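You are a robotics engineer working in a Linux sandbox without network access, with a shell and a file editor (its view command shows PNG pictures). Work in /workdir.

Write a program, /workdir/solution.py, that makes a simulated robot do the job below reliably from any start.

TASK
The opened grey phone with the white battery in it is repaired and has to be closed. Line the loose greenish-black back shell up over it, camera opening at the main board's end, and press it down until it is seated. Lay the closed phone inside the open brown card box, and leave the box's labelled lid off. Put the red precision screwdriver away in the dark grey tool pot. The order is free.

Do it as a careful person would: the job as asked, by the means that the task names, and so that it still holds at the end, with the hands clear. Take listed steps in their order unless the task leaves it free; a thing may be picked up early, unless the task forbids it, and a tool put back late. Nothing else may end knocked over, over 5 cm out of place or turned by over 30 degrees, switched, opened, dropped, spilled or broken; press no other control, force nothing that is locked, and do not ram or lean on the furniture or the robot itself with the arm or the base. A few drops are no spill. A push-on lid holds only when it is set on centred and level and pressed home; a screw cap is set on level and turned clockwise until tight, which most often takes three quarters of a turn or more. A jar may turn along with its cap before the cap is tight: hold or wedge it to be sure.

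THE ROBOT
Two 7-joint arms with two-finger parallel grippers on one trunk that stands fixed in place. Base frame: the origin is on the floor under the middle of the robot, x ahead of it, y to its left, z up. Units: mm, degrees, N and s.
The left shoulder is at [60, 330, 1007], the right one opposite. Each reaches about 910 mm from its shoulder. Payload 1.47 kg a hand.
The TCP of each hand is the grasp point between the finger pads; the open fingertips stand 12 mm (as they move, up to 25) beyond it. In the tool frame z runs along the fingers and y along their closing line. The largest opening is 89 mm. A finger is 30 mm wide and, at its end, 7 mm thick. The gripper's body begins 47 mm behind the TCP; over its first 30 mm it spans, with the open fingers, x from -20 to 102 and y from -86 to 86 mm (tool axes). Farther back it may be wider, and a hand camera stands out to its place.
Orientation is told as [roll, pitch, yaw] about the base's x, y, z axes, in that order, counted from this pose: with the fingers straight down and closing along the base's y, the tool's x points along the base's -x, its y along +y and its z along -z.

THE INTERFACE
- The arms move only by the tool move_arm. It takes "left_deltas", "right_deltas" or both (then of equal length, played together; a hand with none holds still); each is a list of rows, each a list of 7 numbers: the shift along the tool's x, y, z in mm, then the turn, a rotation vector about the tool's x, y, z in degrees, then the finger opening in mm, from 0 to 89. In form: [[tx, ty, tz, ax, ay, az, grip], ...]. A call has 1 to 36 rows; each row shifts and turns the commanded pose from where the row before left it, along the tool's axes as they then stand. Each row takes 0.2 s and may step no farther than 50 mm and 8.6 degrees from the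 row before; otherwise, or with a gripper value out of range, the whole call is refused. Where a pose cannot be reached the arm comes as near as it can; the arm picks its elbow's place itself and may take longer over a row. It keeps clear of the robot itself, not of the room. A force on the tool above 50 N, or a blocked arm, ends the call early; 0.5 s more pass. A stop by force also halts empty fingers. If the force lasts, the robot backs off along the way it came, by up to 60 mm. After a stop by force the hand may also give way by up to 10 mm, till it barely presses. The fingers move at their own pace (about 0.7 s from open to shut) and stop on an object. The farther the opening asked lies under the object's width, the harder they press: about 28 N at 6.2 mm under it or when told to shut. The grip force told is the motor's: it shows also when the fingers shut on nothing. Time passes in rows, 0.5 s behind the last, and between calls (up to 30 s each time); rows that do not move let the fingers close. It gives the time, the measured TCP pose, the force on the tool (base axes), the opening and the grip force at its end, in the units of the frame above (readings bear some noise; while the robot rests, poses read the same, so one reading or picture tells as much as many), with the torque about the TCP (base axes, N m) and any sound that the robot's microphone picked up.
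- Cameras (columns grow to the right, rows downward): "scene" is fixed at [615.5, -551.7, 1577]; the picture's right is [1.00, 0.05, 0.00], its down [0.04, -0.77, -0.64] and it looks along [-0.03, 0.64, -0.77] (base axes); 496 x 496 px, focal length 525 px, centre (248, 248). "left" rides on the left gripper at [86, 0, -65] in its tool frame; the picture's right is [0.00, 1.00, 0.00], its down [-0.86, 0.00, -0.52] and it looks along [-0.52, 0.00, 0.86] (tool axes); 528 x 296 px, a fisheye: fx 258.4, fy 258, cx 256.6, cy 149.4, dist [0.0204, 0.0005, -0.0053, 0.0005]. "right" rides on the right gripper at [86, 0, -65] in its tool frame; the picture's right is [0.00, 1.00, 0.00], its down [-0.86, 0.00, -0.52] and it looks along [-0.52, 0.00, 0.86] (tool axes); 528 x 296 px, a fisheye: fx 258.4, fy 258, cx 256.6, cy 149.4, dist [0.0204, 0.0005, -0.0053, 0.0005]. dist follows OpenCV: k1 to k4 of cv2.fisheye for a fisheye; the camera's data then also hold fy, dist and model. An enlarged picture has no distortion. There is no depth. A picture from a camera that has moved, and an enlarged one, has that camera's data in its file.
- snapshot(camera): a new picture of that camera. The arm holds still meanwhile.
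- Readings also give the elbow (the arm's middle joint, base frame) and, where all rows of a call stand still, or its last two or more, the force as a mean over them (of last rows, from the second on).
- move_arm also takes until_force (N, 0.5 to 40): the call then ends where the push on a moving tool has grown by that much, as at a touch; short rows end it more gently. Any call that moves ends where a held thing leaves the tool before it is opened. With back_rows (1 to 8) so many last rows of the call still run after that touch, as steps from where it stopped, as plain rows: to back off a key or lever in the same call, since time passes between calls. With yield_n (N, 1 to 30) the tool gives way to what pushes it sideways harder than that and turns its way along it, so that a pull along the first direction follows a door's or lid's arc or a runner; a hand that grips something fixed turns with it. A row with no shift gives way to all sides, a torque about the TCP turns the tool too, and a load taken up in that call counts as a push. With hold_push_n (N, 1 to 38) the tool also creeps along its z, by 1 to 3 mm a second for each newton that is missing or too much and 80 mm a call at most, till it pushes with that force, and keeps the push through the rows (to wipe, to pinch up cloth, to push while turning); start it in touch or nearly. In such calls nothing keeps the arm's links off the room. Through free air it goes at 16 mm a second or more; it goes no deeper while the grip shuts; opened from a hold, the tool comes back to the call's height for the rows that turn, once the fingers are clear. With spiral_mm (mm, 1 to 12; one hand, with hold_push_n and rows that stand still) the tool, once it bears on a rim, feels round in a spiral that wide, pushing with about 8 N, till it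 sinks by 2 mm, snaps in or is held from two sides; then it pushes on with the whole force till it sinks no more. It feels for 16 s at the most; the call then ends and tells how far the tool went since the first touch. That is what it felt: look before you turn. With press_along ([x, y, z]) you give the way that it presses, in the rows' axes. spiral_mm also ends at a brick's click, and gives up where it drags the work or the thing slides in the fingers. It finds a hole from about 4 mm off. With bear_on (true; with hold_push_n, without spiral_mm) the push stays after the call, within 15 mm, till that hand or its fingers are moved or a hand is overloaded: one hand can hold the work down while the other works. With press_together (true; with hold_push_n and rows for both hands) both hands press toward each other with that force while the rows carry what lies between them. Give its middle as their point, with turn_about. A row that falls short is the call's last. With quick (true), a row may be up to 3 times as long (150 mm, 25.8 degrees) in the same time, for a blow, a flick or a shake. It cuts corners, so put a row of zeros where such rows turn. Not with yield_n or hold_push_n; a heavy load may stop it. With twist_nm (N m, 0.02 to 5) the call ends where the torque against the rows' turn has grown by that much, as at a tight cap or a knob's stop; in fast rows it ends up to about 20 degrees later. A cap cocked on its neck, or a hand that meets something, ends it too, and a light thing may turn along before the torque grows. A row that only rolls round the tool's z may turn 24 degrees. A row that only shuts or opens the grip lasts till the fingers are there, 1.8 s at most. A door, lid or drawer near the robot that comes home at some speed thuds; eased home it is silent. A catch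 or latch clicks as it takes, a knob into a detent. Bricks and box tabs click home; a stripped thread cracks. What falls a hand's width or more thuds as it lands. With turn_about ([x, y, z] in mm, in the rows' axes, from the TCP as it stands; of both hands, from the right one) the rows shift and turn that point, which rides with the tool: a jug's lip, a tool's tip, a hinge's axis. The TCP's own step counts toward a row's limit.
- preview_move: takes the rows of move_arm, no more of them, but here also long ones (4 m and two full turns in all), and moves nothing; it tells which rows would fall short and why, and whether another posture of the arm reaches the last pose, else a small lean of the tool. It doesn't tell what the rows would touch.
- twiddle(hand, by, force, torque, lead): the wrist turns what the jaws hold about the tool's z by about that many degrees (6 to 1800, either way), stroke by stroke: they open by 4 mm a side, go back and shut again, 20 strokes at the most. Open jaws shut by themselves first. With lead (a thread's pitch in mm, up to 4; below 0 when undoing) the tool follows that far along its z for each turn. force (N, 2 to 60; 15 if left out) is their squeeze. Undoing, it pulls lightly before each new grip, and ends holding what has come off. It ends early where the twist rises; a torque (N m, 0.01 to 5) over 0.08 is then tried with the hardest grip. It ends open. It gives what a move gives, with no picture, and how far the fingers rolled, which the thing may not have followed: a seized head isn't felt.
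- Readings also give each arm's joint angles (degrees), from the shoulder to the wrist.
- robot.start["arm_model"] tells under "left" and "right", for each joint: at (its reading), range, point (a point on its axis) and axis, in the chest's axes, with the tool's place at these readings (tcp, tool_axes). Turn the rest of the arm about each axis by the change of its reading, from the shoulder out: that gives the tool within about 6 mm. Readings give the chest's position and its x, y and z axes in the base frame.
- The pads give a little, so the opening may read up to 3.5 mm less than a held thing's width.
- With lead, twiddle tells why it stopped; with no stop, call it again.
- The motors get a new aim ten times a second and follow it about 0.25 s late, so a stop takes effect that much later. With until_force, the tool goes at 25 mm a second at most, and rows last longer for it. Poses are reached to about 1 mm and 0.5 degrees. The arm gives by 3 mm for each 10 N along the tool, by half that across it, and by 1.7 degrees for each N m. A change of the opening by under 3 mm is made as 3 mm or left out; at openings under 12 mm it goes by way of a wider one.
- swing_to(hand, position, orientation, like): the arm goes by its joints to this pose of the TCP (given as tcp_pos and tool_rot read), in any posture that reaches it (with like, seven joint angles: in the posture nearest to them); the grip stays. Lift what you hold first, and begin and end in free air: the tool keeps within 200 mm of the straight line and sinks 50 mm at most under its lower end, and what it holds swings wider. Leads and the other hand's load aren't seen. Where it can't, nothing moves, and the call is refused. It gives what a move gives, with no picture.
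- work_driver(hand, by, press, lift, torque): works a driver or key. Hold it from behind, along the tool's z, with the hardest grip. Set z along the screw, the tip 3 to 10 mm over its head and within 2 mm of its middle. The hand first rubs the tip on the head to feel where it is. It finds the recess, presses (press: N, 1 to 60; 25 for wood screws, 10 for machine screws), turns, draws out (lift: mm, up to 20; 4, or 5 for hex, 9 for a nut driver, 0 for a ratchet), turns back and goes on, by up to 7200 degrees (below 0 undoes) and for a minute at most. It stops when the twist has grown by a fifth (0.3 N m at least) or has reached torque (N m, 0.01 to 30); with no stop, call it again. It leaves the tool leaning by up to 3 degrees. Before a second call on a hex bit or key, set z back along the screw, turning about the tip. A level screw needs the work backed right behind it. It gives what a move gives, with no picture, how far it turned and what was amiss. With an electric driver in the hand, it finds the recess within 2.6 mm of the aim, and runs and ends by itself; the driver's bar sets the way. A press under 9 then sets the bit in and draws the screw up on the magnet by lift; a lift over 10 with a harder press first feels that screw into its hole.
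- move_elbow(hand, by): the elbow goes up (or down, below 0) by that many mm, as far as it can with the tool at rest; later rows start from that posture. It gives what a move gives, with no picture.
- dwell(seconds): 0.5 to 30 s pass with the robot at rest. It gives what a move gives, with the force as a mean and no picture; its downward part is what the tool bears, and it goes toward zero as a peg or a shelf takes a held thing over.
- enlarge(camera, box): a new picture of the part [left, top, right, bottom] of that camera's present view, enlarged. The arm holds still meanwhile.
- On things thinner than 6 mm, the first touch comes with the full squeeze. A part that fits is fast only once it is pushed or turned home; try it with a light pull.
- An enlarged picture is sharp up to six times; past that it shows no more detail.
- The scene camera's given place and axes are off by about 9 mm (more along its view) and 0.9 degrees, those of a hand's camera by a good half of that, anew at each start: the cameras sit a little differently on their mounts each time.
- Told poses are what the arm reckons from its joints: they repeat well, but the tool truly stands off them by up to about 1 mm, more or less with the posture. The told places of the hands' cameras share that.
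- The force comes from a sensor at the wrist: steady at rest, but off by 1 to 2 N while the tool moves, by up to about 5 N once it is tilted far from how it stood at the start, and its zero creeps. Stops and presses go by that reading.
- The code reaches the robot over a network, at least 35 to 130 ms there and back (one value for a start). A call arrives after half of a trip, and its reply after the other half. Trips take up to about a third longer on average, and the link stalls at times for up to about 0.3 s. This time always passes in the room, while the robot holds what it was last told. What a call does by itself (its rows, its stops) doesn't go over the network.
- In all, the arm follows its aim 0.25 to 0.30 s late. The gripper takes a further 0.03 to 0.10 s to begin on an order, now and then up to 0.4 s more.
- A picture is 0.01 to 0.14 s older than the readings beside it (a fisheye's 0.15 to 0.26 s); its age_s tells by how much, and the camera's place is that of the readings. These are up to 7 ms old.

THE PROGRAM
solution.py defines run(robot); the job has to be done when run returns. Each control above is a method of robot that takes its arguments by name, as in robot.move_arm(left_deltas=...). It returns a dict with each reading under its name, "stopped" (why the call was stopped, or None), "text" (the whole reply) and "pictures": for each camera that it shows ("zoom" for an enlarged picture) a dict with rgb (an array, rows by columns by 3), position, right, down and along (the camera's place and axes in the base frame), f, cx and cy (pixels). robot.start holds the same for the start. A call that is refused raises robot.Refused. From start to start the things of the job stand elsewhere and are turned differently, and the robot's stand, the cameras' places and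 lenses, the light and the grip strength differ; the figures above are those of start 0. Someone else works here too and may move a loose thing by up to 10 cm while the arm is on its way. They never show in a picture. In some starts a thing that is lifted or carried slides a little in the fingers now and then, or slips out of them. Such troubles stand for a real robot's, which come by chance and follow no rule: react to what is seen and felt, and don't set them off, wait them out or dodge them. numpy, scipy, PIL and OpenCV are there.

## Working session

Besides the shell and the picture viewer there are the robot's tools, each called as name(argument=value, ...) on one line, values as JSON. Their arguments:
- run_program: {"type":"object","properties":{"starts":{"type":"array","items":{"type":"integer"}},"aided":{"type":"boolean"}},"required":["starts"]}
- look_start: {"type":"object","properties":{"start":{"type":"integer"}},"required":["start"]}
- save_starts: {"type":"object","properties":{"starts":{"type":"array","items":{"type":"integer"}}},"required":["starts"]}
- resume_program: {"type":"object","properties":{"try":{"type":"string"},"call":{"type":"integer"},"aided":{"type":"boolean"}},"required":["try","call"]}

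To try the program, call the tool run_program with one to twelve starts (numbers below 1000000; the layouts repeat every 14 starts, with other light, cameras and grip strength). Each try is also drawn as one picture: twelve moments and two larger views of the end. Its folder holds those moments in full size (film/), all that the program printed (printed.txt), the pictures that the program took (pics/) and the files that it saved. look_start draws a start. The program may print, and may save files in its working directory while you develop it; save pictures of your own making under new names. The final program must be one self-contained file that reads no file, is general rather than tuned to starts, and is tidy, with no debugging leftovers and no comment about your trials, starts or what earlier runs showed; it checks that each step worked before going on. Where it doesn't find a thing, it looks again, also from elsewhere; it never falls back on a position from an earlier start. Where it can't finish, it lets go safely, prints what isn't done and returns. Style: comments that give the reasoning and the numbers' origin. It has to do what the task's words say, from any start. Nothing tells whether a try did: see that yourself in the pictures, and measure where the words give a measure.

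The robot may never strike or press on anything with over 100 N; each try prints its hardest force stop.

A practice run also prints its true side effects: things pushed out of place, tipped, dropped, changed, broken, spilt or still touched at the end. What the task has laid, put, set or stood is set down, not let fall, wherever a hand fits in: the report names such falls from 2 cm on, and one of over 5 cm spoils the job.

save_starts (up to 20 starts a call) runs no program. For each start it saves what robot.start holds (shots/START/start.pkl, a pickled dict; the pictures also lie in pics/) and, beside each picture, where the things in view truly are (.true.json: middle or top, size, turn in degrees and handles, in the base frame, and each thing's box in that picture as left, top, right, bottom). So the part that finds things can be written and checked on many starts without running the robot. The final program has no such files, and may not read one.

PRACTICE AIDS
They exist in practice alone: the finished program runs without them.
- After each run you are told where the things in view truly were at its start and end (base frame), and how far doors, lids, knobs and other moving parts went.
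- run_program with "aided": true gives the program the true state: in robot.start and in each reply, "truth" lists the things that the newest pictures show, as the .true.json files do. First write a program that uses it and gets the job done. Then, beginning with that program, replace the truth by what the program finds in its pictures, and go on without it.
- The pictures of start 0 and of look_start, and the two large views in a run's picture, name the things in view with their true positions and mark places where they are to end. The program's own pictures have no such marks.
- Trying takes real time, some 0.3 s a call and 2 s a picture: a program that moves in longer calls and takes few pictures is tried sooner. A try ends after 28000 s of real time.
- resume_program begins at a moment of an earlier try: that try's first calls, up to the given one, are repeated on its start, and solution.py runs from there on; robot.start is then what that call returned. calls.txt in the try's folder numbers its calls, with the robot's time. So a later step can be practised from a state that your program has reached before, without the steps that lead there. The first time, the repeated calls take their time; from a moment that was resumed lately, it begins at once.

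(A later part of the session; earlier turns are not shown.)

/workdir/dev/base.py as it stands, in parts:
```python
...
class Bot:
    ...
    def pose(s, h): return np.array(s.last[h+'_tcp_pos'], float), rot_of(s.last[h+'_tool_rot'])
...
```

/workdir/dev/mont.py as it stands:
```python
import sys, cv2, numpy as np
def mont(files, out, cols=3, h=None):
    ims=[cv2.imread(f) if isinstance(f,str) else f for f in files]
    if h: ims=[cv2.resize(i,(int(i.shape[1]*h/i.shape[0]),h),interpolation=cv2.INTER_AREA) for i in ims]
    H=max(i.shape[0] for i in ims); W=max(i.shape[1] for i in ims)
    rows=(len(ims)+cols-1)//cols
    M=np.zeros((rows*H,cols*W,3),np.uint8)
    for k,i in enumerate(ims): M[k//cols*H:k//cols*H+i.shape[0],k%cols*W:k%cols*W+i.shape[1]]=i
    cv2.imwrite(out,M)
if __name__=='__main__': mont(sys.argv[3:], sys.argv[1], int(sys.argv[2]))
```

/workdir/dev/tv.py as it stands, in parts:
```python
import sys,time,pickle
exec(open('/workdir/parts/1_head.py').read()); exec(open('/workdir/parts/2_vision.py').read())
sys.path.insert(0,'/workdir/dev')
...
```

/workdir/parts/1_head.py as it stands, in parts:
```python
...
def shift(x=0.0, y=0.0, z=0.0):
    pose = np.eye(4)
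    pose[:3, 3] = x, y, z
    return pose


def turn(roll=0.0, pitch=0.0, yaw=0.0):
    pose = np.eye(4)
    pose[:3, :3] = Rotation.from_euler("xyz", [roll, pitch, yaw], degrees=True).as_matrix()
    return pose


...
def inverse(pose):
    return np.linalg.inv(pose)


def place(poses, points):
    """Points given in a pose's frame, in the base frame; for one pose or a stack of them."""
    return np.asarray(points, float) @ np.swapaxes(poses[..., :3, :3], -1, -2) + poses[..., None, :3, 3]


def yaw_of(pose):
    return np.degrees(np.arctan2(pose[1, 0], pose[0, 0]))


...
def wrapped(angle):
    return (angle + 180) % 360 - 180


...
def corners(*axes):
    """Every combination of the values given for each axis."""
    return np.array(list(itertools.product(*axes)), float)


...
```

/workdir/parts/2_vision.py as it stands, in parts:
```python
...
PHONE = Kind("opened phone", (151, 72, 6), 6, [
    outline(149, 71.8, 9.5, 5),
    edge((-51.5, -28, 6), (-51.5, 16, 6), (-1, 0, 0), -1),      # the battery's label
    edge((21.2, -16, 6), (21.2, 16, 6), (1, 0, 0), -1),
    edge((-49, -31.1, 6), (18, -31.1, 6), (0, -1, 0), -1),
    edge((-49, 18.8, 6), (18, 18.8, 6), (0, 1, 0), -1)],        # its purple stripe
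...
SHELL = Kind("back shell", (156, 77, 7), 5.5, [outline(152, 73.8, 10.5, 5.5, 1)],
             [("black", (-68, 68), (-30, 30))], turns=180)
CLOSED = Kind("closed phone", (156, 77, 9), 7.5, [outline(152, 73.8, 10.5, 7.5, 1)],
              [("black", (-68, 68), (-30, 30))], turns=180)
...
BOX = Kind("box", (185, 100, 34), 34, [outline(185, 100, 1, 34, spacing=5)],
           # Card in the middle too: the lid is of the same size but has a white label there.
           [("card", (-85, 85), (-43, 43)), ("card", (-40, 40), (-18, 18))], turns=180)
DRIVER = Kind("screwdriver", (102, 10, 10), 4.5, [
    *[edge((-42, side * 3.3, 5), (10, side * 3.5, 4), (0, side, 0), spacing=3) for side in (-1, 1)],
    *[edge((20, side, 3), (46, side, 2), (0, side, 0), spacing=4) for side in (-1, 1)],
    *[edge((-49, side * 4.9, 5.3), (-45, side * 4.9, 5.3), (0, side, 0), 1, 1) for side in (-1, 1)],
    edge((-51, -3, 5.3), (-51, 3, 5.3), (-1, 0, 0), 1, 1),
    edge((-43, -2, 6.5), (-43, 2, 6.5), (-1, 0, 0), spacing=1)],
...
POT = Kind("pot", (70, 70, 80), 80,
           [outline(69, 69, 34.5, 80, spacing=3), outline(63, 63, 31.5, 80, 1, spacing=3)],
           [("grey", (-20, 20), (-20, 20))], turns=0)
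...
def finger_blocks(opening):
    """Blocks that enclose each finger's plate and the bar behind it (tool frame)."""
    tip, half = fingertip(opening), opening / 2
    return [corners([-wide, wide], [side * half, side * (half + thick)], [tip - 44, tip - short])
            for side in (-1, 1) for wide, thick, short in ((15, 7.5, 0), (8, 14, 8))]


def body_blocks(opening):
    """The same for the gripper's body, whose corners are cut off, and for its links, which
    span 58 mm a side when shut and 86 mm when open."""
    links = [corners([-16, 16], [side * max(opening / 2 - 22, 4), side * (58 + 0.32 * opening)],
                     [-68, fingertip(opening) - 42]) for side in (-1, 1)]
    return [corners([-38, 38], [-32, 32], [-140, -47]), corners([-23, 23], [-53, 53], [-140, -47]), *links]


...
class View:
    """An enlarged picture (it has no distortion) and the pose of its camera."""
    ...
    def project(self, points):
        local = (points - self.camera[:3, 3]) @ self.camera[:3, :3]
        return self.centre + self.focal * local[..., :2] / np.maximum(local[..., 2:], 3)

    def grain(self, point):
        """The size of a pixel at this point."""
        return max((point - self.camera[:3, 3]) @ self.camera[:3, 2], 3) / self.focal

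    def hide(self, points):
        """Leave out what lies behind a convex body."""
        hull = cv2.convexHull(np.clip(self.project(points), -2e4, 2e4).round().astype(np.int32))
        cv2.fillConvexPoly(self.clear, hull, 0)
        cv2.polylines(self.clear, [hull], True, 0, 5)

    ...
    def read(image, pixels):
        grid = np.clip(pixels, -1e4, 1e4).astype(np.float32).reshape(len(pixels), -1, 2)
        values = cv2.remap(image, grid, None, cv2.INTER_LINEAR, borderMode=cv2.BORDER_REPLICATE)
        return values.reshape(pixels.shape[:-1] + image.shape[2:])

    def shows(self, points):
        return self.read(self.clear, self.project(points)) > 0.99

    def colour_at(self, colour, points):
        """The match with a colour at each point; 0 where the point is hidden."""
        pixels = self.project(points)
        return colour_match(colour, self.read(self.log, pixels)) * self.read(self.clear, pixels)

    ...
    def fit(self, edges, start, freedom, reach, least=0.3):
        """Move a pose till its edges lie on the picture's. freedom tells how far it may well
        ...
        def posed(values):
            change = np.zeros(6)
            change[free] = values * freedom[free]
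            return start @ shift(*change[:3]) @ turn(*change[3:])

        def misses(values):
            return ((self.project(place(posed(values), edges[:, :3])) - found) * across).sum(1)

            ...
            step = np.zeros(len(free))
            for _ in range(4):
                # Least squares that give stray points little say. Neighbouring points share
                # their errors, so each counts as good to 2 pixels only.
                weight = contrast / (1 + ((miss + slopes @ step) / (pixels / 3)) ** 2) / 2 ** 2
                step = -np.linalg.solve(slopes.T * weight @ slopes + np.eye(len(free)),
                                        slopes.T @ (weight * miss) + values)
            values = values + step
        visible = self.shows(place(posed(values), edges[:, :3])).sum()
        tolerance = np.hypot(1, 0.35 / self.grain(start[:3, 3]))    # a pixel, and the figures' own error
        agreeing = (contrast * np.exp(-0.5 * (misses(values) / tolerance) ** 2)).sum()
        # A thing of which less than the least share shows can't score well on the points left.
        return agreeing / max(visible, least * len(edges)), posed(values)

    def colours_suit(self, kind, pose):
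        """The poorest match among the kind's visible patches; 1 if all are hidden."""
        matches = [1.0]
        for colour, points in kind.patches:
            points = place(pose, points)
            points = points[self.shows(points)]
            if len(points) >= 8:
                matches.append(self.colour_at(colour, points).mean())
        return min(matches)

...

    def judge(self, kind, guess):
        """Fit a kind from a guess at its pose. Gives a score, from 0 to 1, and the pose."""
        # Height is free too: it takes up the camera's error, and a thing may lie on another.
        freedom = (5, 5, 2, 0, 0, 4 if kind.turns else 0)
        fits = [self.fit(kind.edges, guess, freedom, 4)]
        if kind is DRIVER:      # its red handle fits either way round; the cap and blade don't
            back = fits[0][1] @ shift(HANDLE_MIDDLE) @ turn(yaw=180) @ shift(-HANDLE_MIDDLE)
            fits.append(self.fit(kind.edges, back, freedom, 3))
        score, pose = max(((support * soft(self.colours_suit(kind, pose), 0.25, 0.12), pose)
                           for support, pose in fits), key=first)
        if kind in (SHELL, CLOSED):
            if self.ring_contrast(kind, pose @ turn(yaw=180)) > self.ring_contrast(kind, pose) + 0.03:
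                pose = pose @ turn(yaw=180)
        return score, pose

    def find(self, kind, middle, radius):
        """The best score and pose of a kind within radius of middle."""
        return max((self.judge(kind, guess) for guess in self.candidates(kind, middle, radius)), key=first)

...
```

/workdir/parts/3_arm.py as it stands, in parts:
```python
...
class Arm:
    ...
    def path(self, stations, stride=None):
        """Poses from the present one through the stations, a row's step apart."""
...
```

```bash
cd /workdir; python3 - <<'E'
import re
p='parts/2_vision.py'; s=open(p).read()
old=s[s.index("        visible = self.shows(place(posed(values), edges[:, :3])).sum()"):s.index("    def colours_suit")]
new='''        tolerance = np.hypot(1, 0.35 / self.grain(start[:3, 3]))    # a pixel, and the figures' own error
        agreeing = contrast * np.exp(-0.5 * (misses(values) / tolerance) ** 2)
        visible = self.shows(place(posed(values), edges[:, :3]))
        # Long sides tell nothing of where the ends are, so the edges across x count as much as
        # the rest. Where less than the least share shows, the points left can't score well.
        ends = edges[:, 6] ** 2
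        shares = [agreeing @ part / max(visible @ part, least * part.sum()) for part in (ends, 1 - ends)]
        return np.mean(shares), posed(values)

'''
s=s.replace(old,new)
s=s.replace("def judge(self, kind, guess):","def judge(self, kind, guess, least=0.3):")
s=s.replace("self.fit(kind.edges, guess, freedom, 4)]","self.fit(kind.edges, guess, freedom, 4, least)]")
s=s.replace("self.fit(kind.edges, back, freedom, 3))","self.fit(kind.edges, back, freedom, 3, least))")
s=s.replace("def find(self, kind, middle, radius):","def find(self, kind, middle, radius, least=0.3):")
s=s.replace("self.judge(kind, guess) for guess in self.candidates","self.judge(kind, guess, least) for guess in self.candidates")
open(p,'w').write(s)
E
cat > dev/lib.py <<'E'
import pickle,sys,json,glob,re,numpy as np
exec(''.join(open('/workdir/parts/'+f).read() for f in ('1_head.py','2_vision.py','3_arm.py','4_job.py')))
np.set_printoptions(suppress=True,linewidth=200,precision=1)
TN={PHONE:'opened grey phone',SHELL:'black back shell',CLOSED:'black back shell',BOX:'brown card job box',DRIVER:'red precision screwdriver',POT:'grey tool pot'}
KN={k.name:k for k in TN}
def load(path):
    d=pickle.load(open(path,'rb')); v=View(d['pic'],d['camera']); v.rgb=d['pic']['rgb']
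    for b in finger_blocks(d['opening'])+body_blocks(d['opening']): v.hide(place(d['tool'],b))
    return d,v
def layout(n):
    out={}
    for f in glob.glob(f'/workdir/shots/{n%14}/**/*.true.json',recursive=True):
        j=json.load(open(f))
        for t in (j if isinstance(j,list) else j.get('things',[])):
            if 'centre' in t: out[t['name']]=t
    return out
def terr(kind,pose,t):
    off={PHONE:90,SHELL:90,CLOSED:90,BOX:0,DRIVER:94,POT:0}[kind]
    per=360 if kind in (SHELL,CLOSED) else max(kind.turns,1)
    a=wrapped((yaw_of(pose)-t['yaw']-off)*360/per)*per/360
    return np.linalg.norm(pose[:2,3]-t['centre'][:2]),a
E
cat > dev/ts.py <<'E'
from lib import *
from multiprocessing import Pool
def one(path):
    n=int(re.search(r'start(\d+)',path).group(1)); d,v=load(path); T=layout(n); mid=d['tool'][:2,3]+[120,0]; out=[]
    for k in (PHONE,SHELL,BOX,DRIVER,POT):
        s,p=v.find(k,mid,340,0.9); e,a=terr(k,p,T[TN[k]])
        out.append('%s %.2f%s'%(k.name.split()[-1][:3],s,'      ' if e<6 and abs(a)<3 else '*%3.0f%s'%(e,'a ' if abs(a)>3 else '  ')))
    return '%2d %s '%(n,path[-7:-4])+' '.join(out)
paths=[p for r in sys.argv[1:] for dd in sorted(glob.glob(f'/workdir/runs/{r}_start*')) for p in (dd+'/v02.pkl',dd+'/v04.pkl')]
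with Pool(8) as P: print('\n'.join(P.map(one,paths)))
E
nproc; cd dev; time python3 ts.py 011 012
```

```text
2multiprocessing.pool.RemoteTraceback: 
"""
Traceback (most recent call last):
  File "/workdir/dev/ts.py", line 6, in one
    s,p=v.find(k,mid,340,0.9); e,a=terr(k,p,T[TN[k]])
                                            ~^^^^^^^
KeyError: 'brown card job box'
"""

The above exception was the direct cause of the following exception:

Traceback (most recent call last):
  File "/workdir/dev/ts.py", line 10, in <module>
    with Pool(8) as P: print('\n'.join(P.map(one,paths)))
                                       ~~~~~^^^^^^^^^^^
KeyError: 'brown card job box'

real	1m39.828s
user	3m14.596s
sys	0m1.468s
```

```bash
cd /workdir/dev; python3 - <<'E'
s=open('lib.py').read()
s=s.replace("            if 'centre' in t: out[t['name']]=t\n","            if 'centre' in t: out[t['name']]=t\n            elif 'top' in t: out.setdefault(t['name'],dict(t,centre=t['top']))\n")
open('lib.py','w').write(s)
E
python3 -c "
from lib import *
for n in range(14):
    T=layout(n); print(n,[k.name for k in TN if TN[k] not in T],end=' ')
print(layout(1)['brown card job box'])
"
```

```text
0 ['back shell', 'closed phone'] 1 ['back shell', 'closed phone'] 2 ['back shell', 'closed phone'] 3 [] 4 [] 5 [] 6 ['back shell', 'closed phone'] 7 [] 8 [] 9 [] 10 [] 11 ['back shell', 'closed phone'] 12 ['back shell', 'closed phone'] 13 [] {'name': 'brown card job box', 'top': [671.0, 194.0, 752.0], 'size': [174.0, 89.0], 'yaw': 76.0, 'centre': [671.0, 194.0, 752.0]}
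```

```bash
cd /workdir/dev; python3 - <<'E'
s=open('lib.py').read()
s=s.replace("    return out\ndef terr","    out.setdefault('black back shell',dict(centre=np.add(out['opened grey phone']['centre'],[-125,-141,1]),yaw=-90))\n    return out\ndef terr")
open('lib.py','w').write(s)
E
sed -i 's/Pool(8)/Pool(2)/' ts.py; export OMP_NUM_THREADS=1; time python3 ts.py 011 012
```

```text
 0 v02 pho 0.91       she 0.71       box 0.71       scr 0.92       pot 0.88      
 0 v04 pho 0.87       she 0.47*454a  box 0.88       scr 0.83       pot 0.82      
 8 v02 pho 0.94       she 0.86       box 0.53*780a  scr 0.94       pot 0.42*585  
 8 v04 pho 0.89       she 0.43*426a  box 0.85       scr 0.88* 11   pot 0.71      
 1 v02 pho 0.87       she 0.77       box 0.62* 19   scr 0.86       pot 0.43*679  
 1 v04 pho 0.87       she 0.81*  6   box 0.98       scr 0.88* 12   pot 0.86      
10 v02 pho 0.92       she 0.77       box 0.82       scr 0.93       pot 0.52*513  
10 v04 pho 0.89       she 0.31*424a  box 0.88       scr 0.83       pot 0.85      
11 v02 pho 0.92       she 0.72       box 0.92       scr 0.91       pot 0.72      
11 v04 pho 0.87*  8   she 0.28*467a  box 0.80       scr 0.85*  7   pot 0.90*  7  
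12 v02 pho 0.93       she 0.76       box 0.58*  7a  scr 0.95       pot 0.92      
12 v04 pho 0.88       she 0.31*689a  box 0.78       scr 0.83       pot 0.79      
13 v02 pho 0.88       she 0.67       box 0.56       scr 0.92       pot 0.47*496  
13 v04 pho 0.94       she 0.47*402a  box 0.75       scr 0.88* 16   pot 0.84      
 2 v02 pho 0.88       she 0.74       box 0.68       scr 0.87       pot 0.85      
 2 v04 pho 0.87       she 0.43*426a  box 0.80       scr 0.83       pot 0.71      
 3 v02 pho 0.92       she 0.86       box 0.71*  6   scr 0.90       pot 0.74*  7  
 3 v04 pho 0.93       she 0.29*429a  box 0.88       scr 0.85* 10   pot 0.83      
 4 v02 pho 0.87       she 0.73       box 0.66       scr 0.89       pot 0.91      
 4 v04 pho 0.94       she 0.29*651a  box 0.86* 16   scr 0.92       pot 0.85      
 5 v02 pho 0.88       she 0.69       box 0.92*  7   scr 0.94       pot 0.77*  6  
 5 v04 pho 0.92       she 0.36*427a  box 0.84       scr 0.87*  8   pot 0.82      
 6 v02 pho 0.89*  6   she 0.80       box 0.53*595a  scr 0.92       pot 0.43*683  
 6 v04 pho 0.91*  6   she 0.41*559a  box 0.91       scr 0.86*  6   pot 0.86      
 7 v02 pho 0.94       she 0.83       box 0.70* 19   scr 0.92       pot 0.93      
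 7 v04 pho 0.93       she 0.40*467a  box 0.76       scr 0.83       pot 0.78      
 9 v02 pho 0.92       she 0.79       box 0.71       scr 0.87       pot 0.74      
 9 v04 pho 0.94       she 0.27*652a  box 0.78       scr 0.82       pot 0.89      
real	2m18.222s
user	4m7.857s
sys	0m1.508s
```

```bash
cd /workdir/dev; cat > td.py <<'E'
from lib import *
ims=[]
for dd in sorted(glob.glob('/workdir/runs/01[12]_start*')):
    fs=sorted(glob.glob(dd+'/v*.pkl')); n=0
    for f in fs[-7:]:
        d,v=load(f)
        if d['load']=='screwdriver' and n<2:
            n+=1; g=d['tool']@d['hold']
            s,p=v.fit(DRIVER.edges,g,(4,1,3,0,8,2),4); e=inverse(g)@p
            t=d['truth'].get(TN[DRIVER]); c=place(p,[(0,0,4)])[0]; c0=place(g,[(0,0,4)])[0]
            print(f[-20:-4],'%.2f col %.2f'%(s,v.colours_suit(DRIVER,p)),e[:3,3],Rotation.from_matrix(e[:3,:3]).as_euler('xyz',degrees=True),'err',t and c-t['centre'],'was',t and c0-t['centre'])
            if n==2:
                im=(255*(v.rgb[...,::-1]/255.)**.7).astype(np.uint8).copy(); im[v.clear<1]=im[v.clear<1]*.75
                for u in v.project(place(p,DRIVER.edges[:,:3])): cv2.circle(im,tuple(np.round(u).astype(int)),1,(0,255,255),-1)
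                ims.append(im)
    d,v=load(fs[-1])
    if d['load'] is None:
        s,p=v.judge(POT,d['seen']['pot']); span=np.arange(-32,33.); g=corners(span,span,[80]); g=g[np.hypot(g[:,0],g[:,1])<32]
        print('   pot %.2f red mm2 %.0f'%(s,(v.colour_at('red',place(p,g))>.5).sum()),'shown %.2f'%v.shows(place(p,g)).mean())
cv2.imwrite('/tmp/m.png',np.hstack(ims[1:4]))
E
python3 td.py
```

```text
s/011_start0/v20 0.49 col 0.61 [-5.5 -2.   4.6] [-0.   0.  -2.5] err [-5.8 -6.3  5.9] was [-2.9 -1.1  1.3]
s/011_start0/v21 0.27 col 0.73 [-2.1  0.2  2. ] [0.  1.  1.1] err [-1.7 -1.   6.1] was [-0.4 -1.   3.5]
   pot 0.90 red mm2 273 shown 1.00
s/011_start8/v20 0.62 col 0.54 [-2.1 -0.1  2. ] [ 0.   1.3 -0.3] err [-4.3 -3.5  2.8] was [-2.8 -2.2  0.8]
s/011_start8/v21 0.56 col 0.74 [-1.3 -0.2  2.3] [ 0.  -0.4 -0.4] err [-2.3 -2.3  4.3] was [-0.5 -0.7  3. ]
   pot 0.30 red mm2 215 shown 0.96
s/012_start1/v20 0.47 col 0.49 [-4.1  2.2 -1.1] [0.  4.4 2.8] err [-7.9 -1.3 -0.9] was [-3.5 -2.1  0.3]
s/012_start1/v21 0.48 col 0.56 [-4.1  1.3  4.3] [-0.  -0.1  0.5] err [-2.4 -0.5  8.4] was [0.6 0.4 3.2]
   pot 0.93 red mm2 263 shown 1.00
/012_start10/v24 0.34 col 0.38 [-2.6  0.3  1.6] [ 0.  -2.3  0.1] err [-6.6  1.1  1.4] was [-3.9  0.8 -0.2]
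/012_start10/v25 0.46 col 0.74 [-0.4  0.3  1.6] [ 0.  -0.2 -0.4] err [-0.5 -0.4  4.4] was [0.7 0.7 3.9]
   pot 0.88 red mm2 195 shown 0.84
/012_start11/v18 0.38 col 0.92 [-0.   0.3 -0.1] [-0.   9.4  0.5] err [-0.5 -0.6 -0.1] was [-0.1 -1.2  0. ]
/012_start11/v19 0.58 col 0.73 [-6.1  1.2  5. ] [-0.  -1.7  0.4] err [-3.3 -4.5  7.2] was [-0.4 -0.2  1. ]
   pot 0.91 red mm2 20 shown 0.90
/012_start12/v18 0.58 col 0.45 [-3.3  0.2  2.5] [ 0.   0.9 -0.3] err [ 0.1 -7.5  2.8] was [ 0.  -4.2  0.4]
/012_start12/v19 0.32 col 0.39 [-2.1  1.   3.9] [-0.  -3.2  1.5] err [-2.  -1.5  8.1] was [-0.2  1.   4.7]
   pot 0.92 red mm2 255 shown 1.00
/012_start13/v18 0.58 col 0.61 [-2.6 -2.   1.5] [ 0.   2.  -2.1] err [ 1.1 -3.9  2.4] was [-1.1 -1.6  0.9]
/012_start13/v19 0.53 col 0.66 [-3.  -1.6  1.2] [-0.   0.2 -2.5] err [-1.5 -1.1  6. ] was [ 0.6 -1.4  3. ]
   pot 0.90 red mm2 220 shown 0.97
s/012_start2/v20 0.41 col 0.49 [-1.3 -0.4  2.7] [ 0.  -0.1 -1. ] err [ 1.9 -5.8  3.8] was [ 1.4 -4.6  1.1]
s/012_start2/v21 0.50 col 0.46 [-1. -0.  2.] [ 0.  -0.2  1. ] err [-2.5 -2.1  4.6] was [-0.4 -1.6  3.9]
   pot 0.88 red mm2 16 shown 0.90
s/012_start3/v24 0.35 col 0.50 [-6.   1.   4.5] [ 0.  -3.9  0. ] err [-10.3  -1.8   5.6] was [-3.9 -1.1  1.1]
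s/012_start3/v25 0.37 col 0.67 [-4.1  1.3  3.9] [-0.   0.5  0.7] err [-3.  -1.7  9.5] was [-0.3 -0.9  4.4]
s/012_start4/v17 0.52 col 0.66 [-4.3 -1.7  4.4] [ 0.   0.1 -1.2] err [ 0.2 -6.5  4.8] was [-1.8 -2.4  0.4]
s/012_start4/v18 0.29 col 0.58 [-1.6  1.7  1.7] [0.  2.3 1.4] err [ 0.4 -3.4  4. ] was [ 0.5 -1.4  2. ]
   pot 0.88 red mm2 271 shown 1.00
s/012_start5/v19 0.21 col 0.53 [-3.3 -0.4  2.1] [ 0.   2.5 -0.6] err [ 2.4 -6.9  3.2] was [ 1.9 -3.8  1. ]
s/012_start5/v20 0.34 col 0.41 [-0.8 -1.   0.7] [-0.   2.6 -0.8] err [-4.5 -1.4  5.2] was [-3.6 -2.   4.4]
   pot 0.89 red mm2 261 shown 1.00
s/012_start6/v18 0.27 col 0.62 [-2.5 -1.9  2.6] [-0.   1.5 -2. ] err [ 1.8 -7.1  2.6] was [-0.2 -4.9 -0. ]
s/012_start6/v19 0.58 col 0.75 [-0.6 -0.4  1.5] [ 0.   1.3 -0.9] err [-0.5 -1.5  4.9] was [ 1.  -1.2  4.4]
   pot 0.91 red mm2 25 shown 0.81
s/012_start7/v17 0.57 col 0.79 [ 0.8 -0.2  0.6] [ 0.   1.7 -0.2] err [0.2 0.6 1.4] was [ 0.1 -0.3  0.9]
s/012_start7/v18 0.38 col 0.51 [-4.5  1.3  5.5] [-0.  -4.1  0.4] err [-4.5 -4.1  6.4] was [-0.8 -0.3  1.2]
   pot 0.89 red mm2 321 shown 0.99
s/012_start9/v19 0.26 col 0.17 [-1.7 -0.8  1. ] [ 0.  -2.3  0.5] err [-6.  -0.8  1.7] was [-4.2  0.   0.7]
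s/012_start9/v20 0.30 col 0.53 [-6.3  1.4  4.5] [0.  1.4 0.8] err [-2.9 -2.  11. ] was [ 0.6 -1.3  4.1]
   pot 0.93 red mm2 303 shown 1.00
```

View /tmp/m.png

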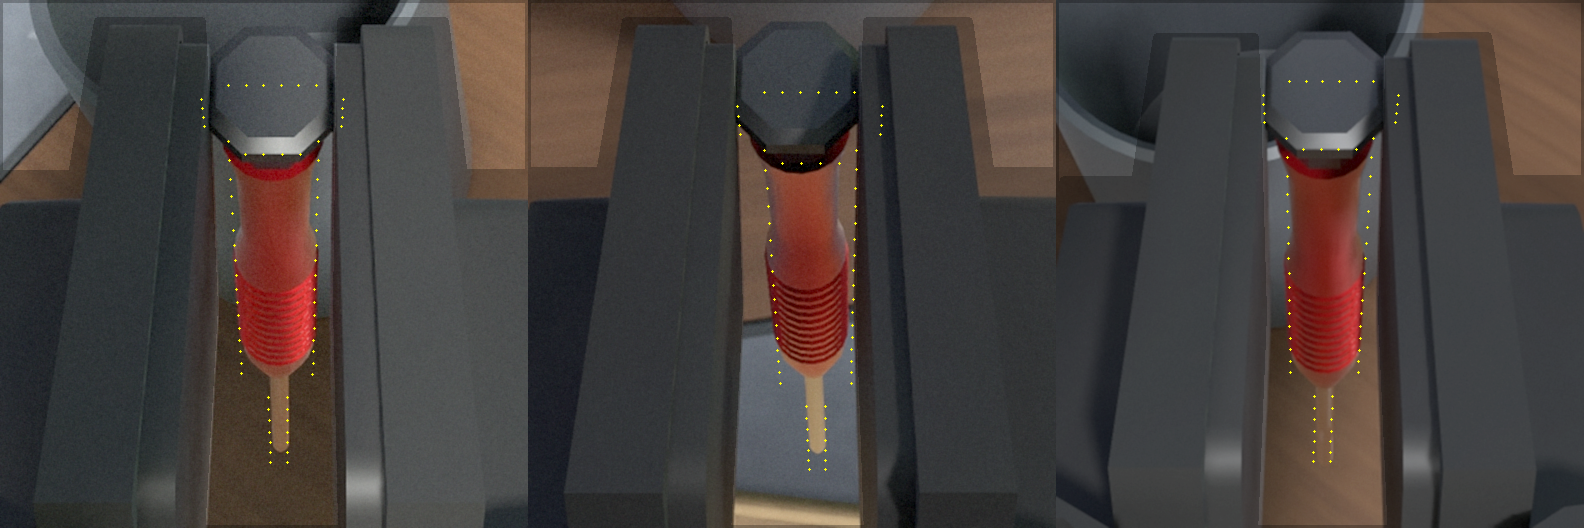

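```bash
cd /workdir/runs; python3 ../dev/mont.py /tmp/m.png 3 $(for s in 11 2 6; do ls 012_start$s/v*.jpg | tail -1; done)
```

```text
(no output)
```

View /tmp/m.png

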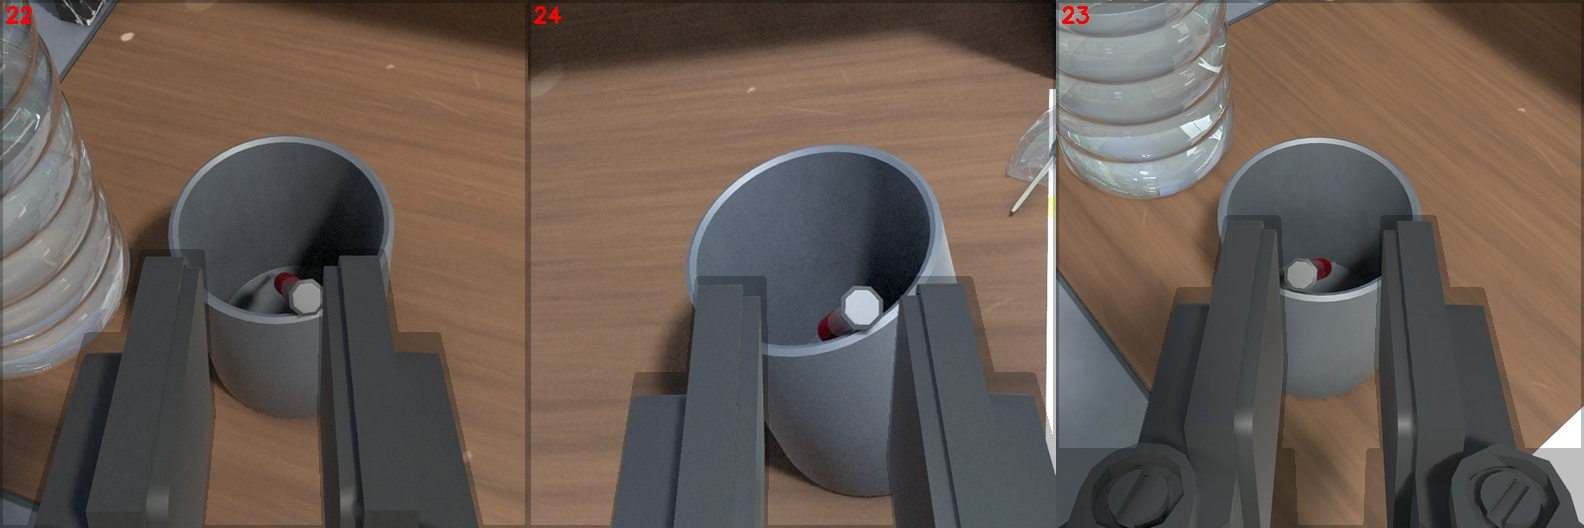

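```bash
cd /workdir/dev; cat > td.py <<'E'
from lib import *
for dd in sorted(glob.glob('/workdir/runs/01[12]_start*')):
    fs=sorted(glob.glob(dd+'/v*.pkl')); n=0; out=[]
    for f in fs[-7:]:
        d,v=load(f)
        if d['load']=='screwdriver' and n<2:
            n+=1
            A=np.arange(-14,41,2)
            P=np.array([d['tool']@d['hold']@shift(-47,0,5)@turn(pitch=a)@shift(47,0,-5) for a in A])
            h,b=(v.colour_at('red',place(P,corners(np.linspace(*xs,9),[-1,0,1],[4]))).mean(1) for xs in ((-12,12),(22,46)))
            sc=h-b; out.append('%3d %.2f (0: %.2f)'%(A[sc.argmax()],sc.max(),sc[7]))
    print(dd[-8:],' | '.join(out))
E
python3 td.py
```

```text
1_start0   2 0.95 (0: 0.84) |   2 0.96 (0: 0.84)
1_start8   0 0.98 (0: 0.98) |   0 0.93 (0: 0.93)
2_start1   2 0.96 (0: 0.94) |   2 0.86 (0: 0.80)
_start10   0 0.92 (0: 0.92) |   0 0.92 (0: 0.92)
_start11   0 0.97 (0: 0.97) |   0 0.95 (0: 0.95)
_start12   0 0.94 (0: 0.94) |   0 0.77 (0: 0.77)
_start13   2 0.98 (0: 0.84) |   2 0.94 (0: 0.80)
2_start2   0 0.89 (0: 0.89) |   0 0.88 (0: 0.88)
2_start3   0 0.99 (0: 0.99) |   2 0.96 (0: 0.90)
2_start4   2 0.96 (0: 0.95) |   2 0.95 (0: 0.86)
2_start5   0 0.92 (0: 0.92) |   4 0.74 (0: 0.48)
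2_start6   0 0.98 (0: 0.98) |   0 0.95 (0: 0.95)
2_start7   2 0.97 (0: 0.97) |   2 0.94 (0: 0.93)
2_start9   0 0.92 (0: 0.92) |   0 0.83 (0: 0.83)
```

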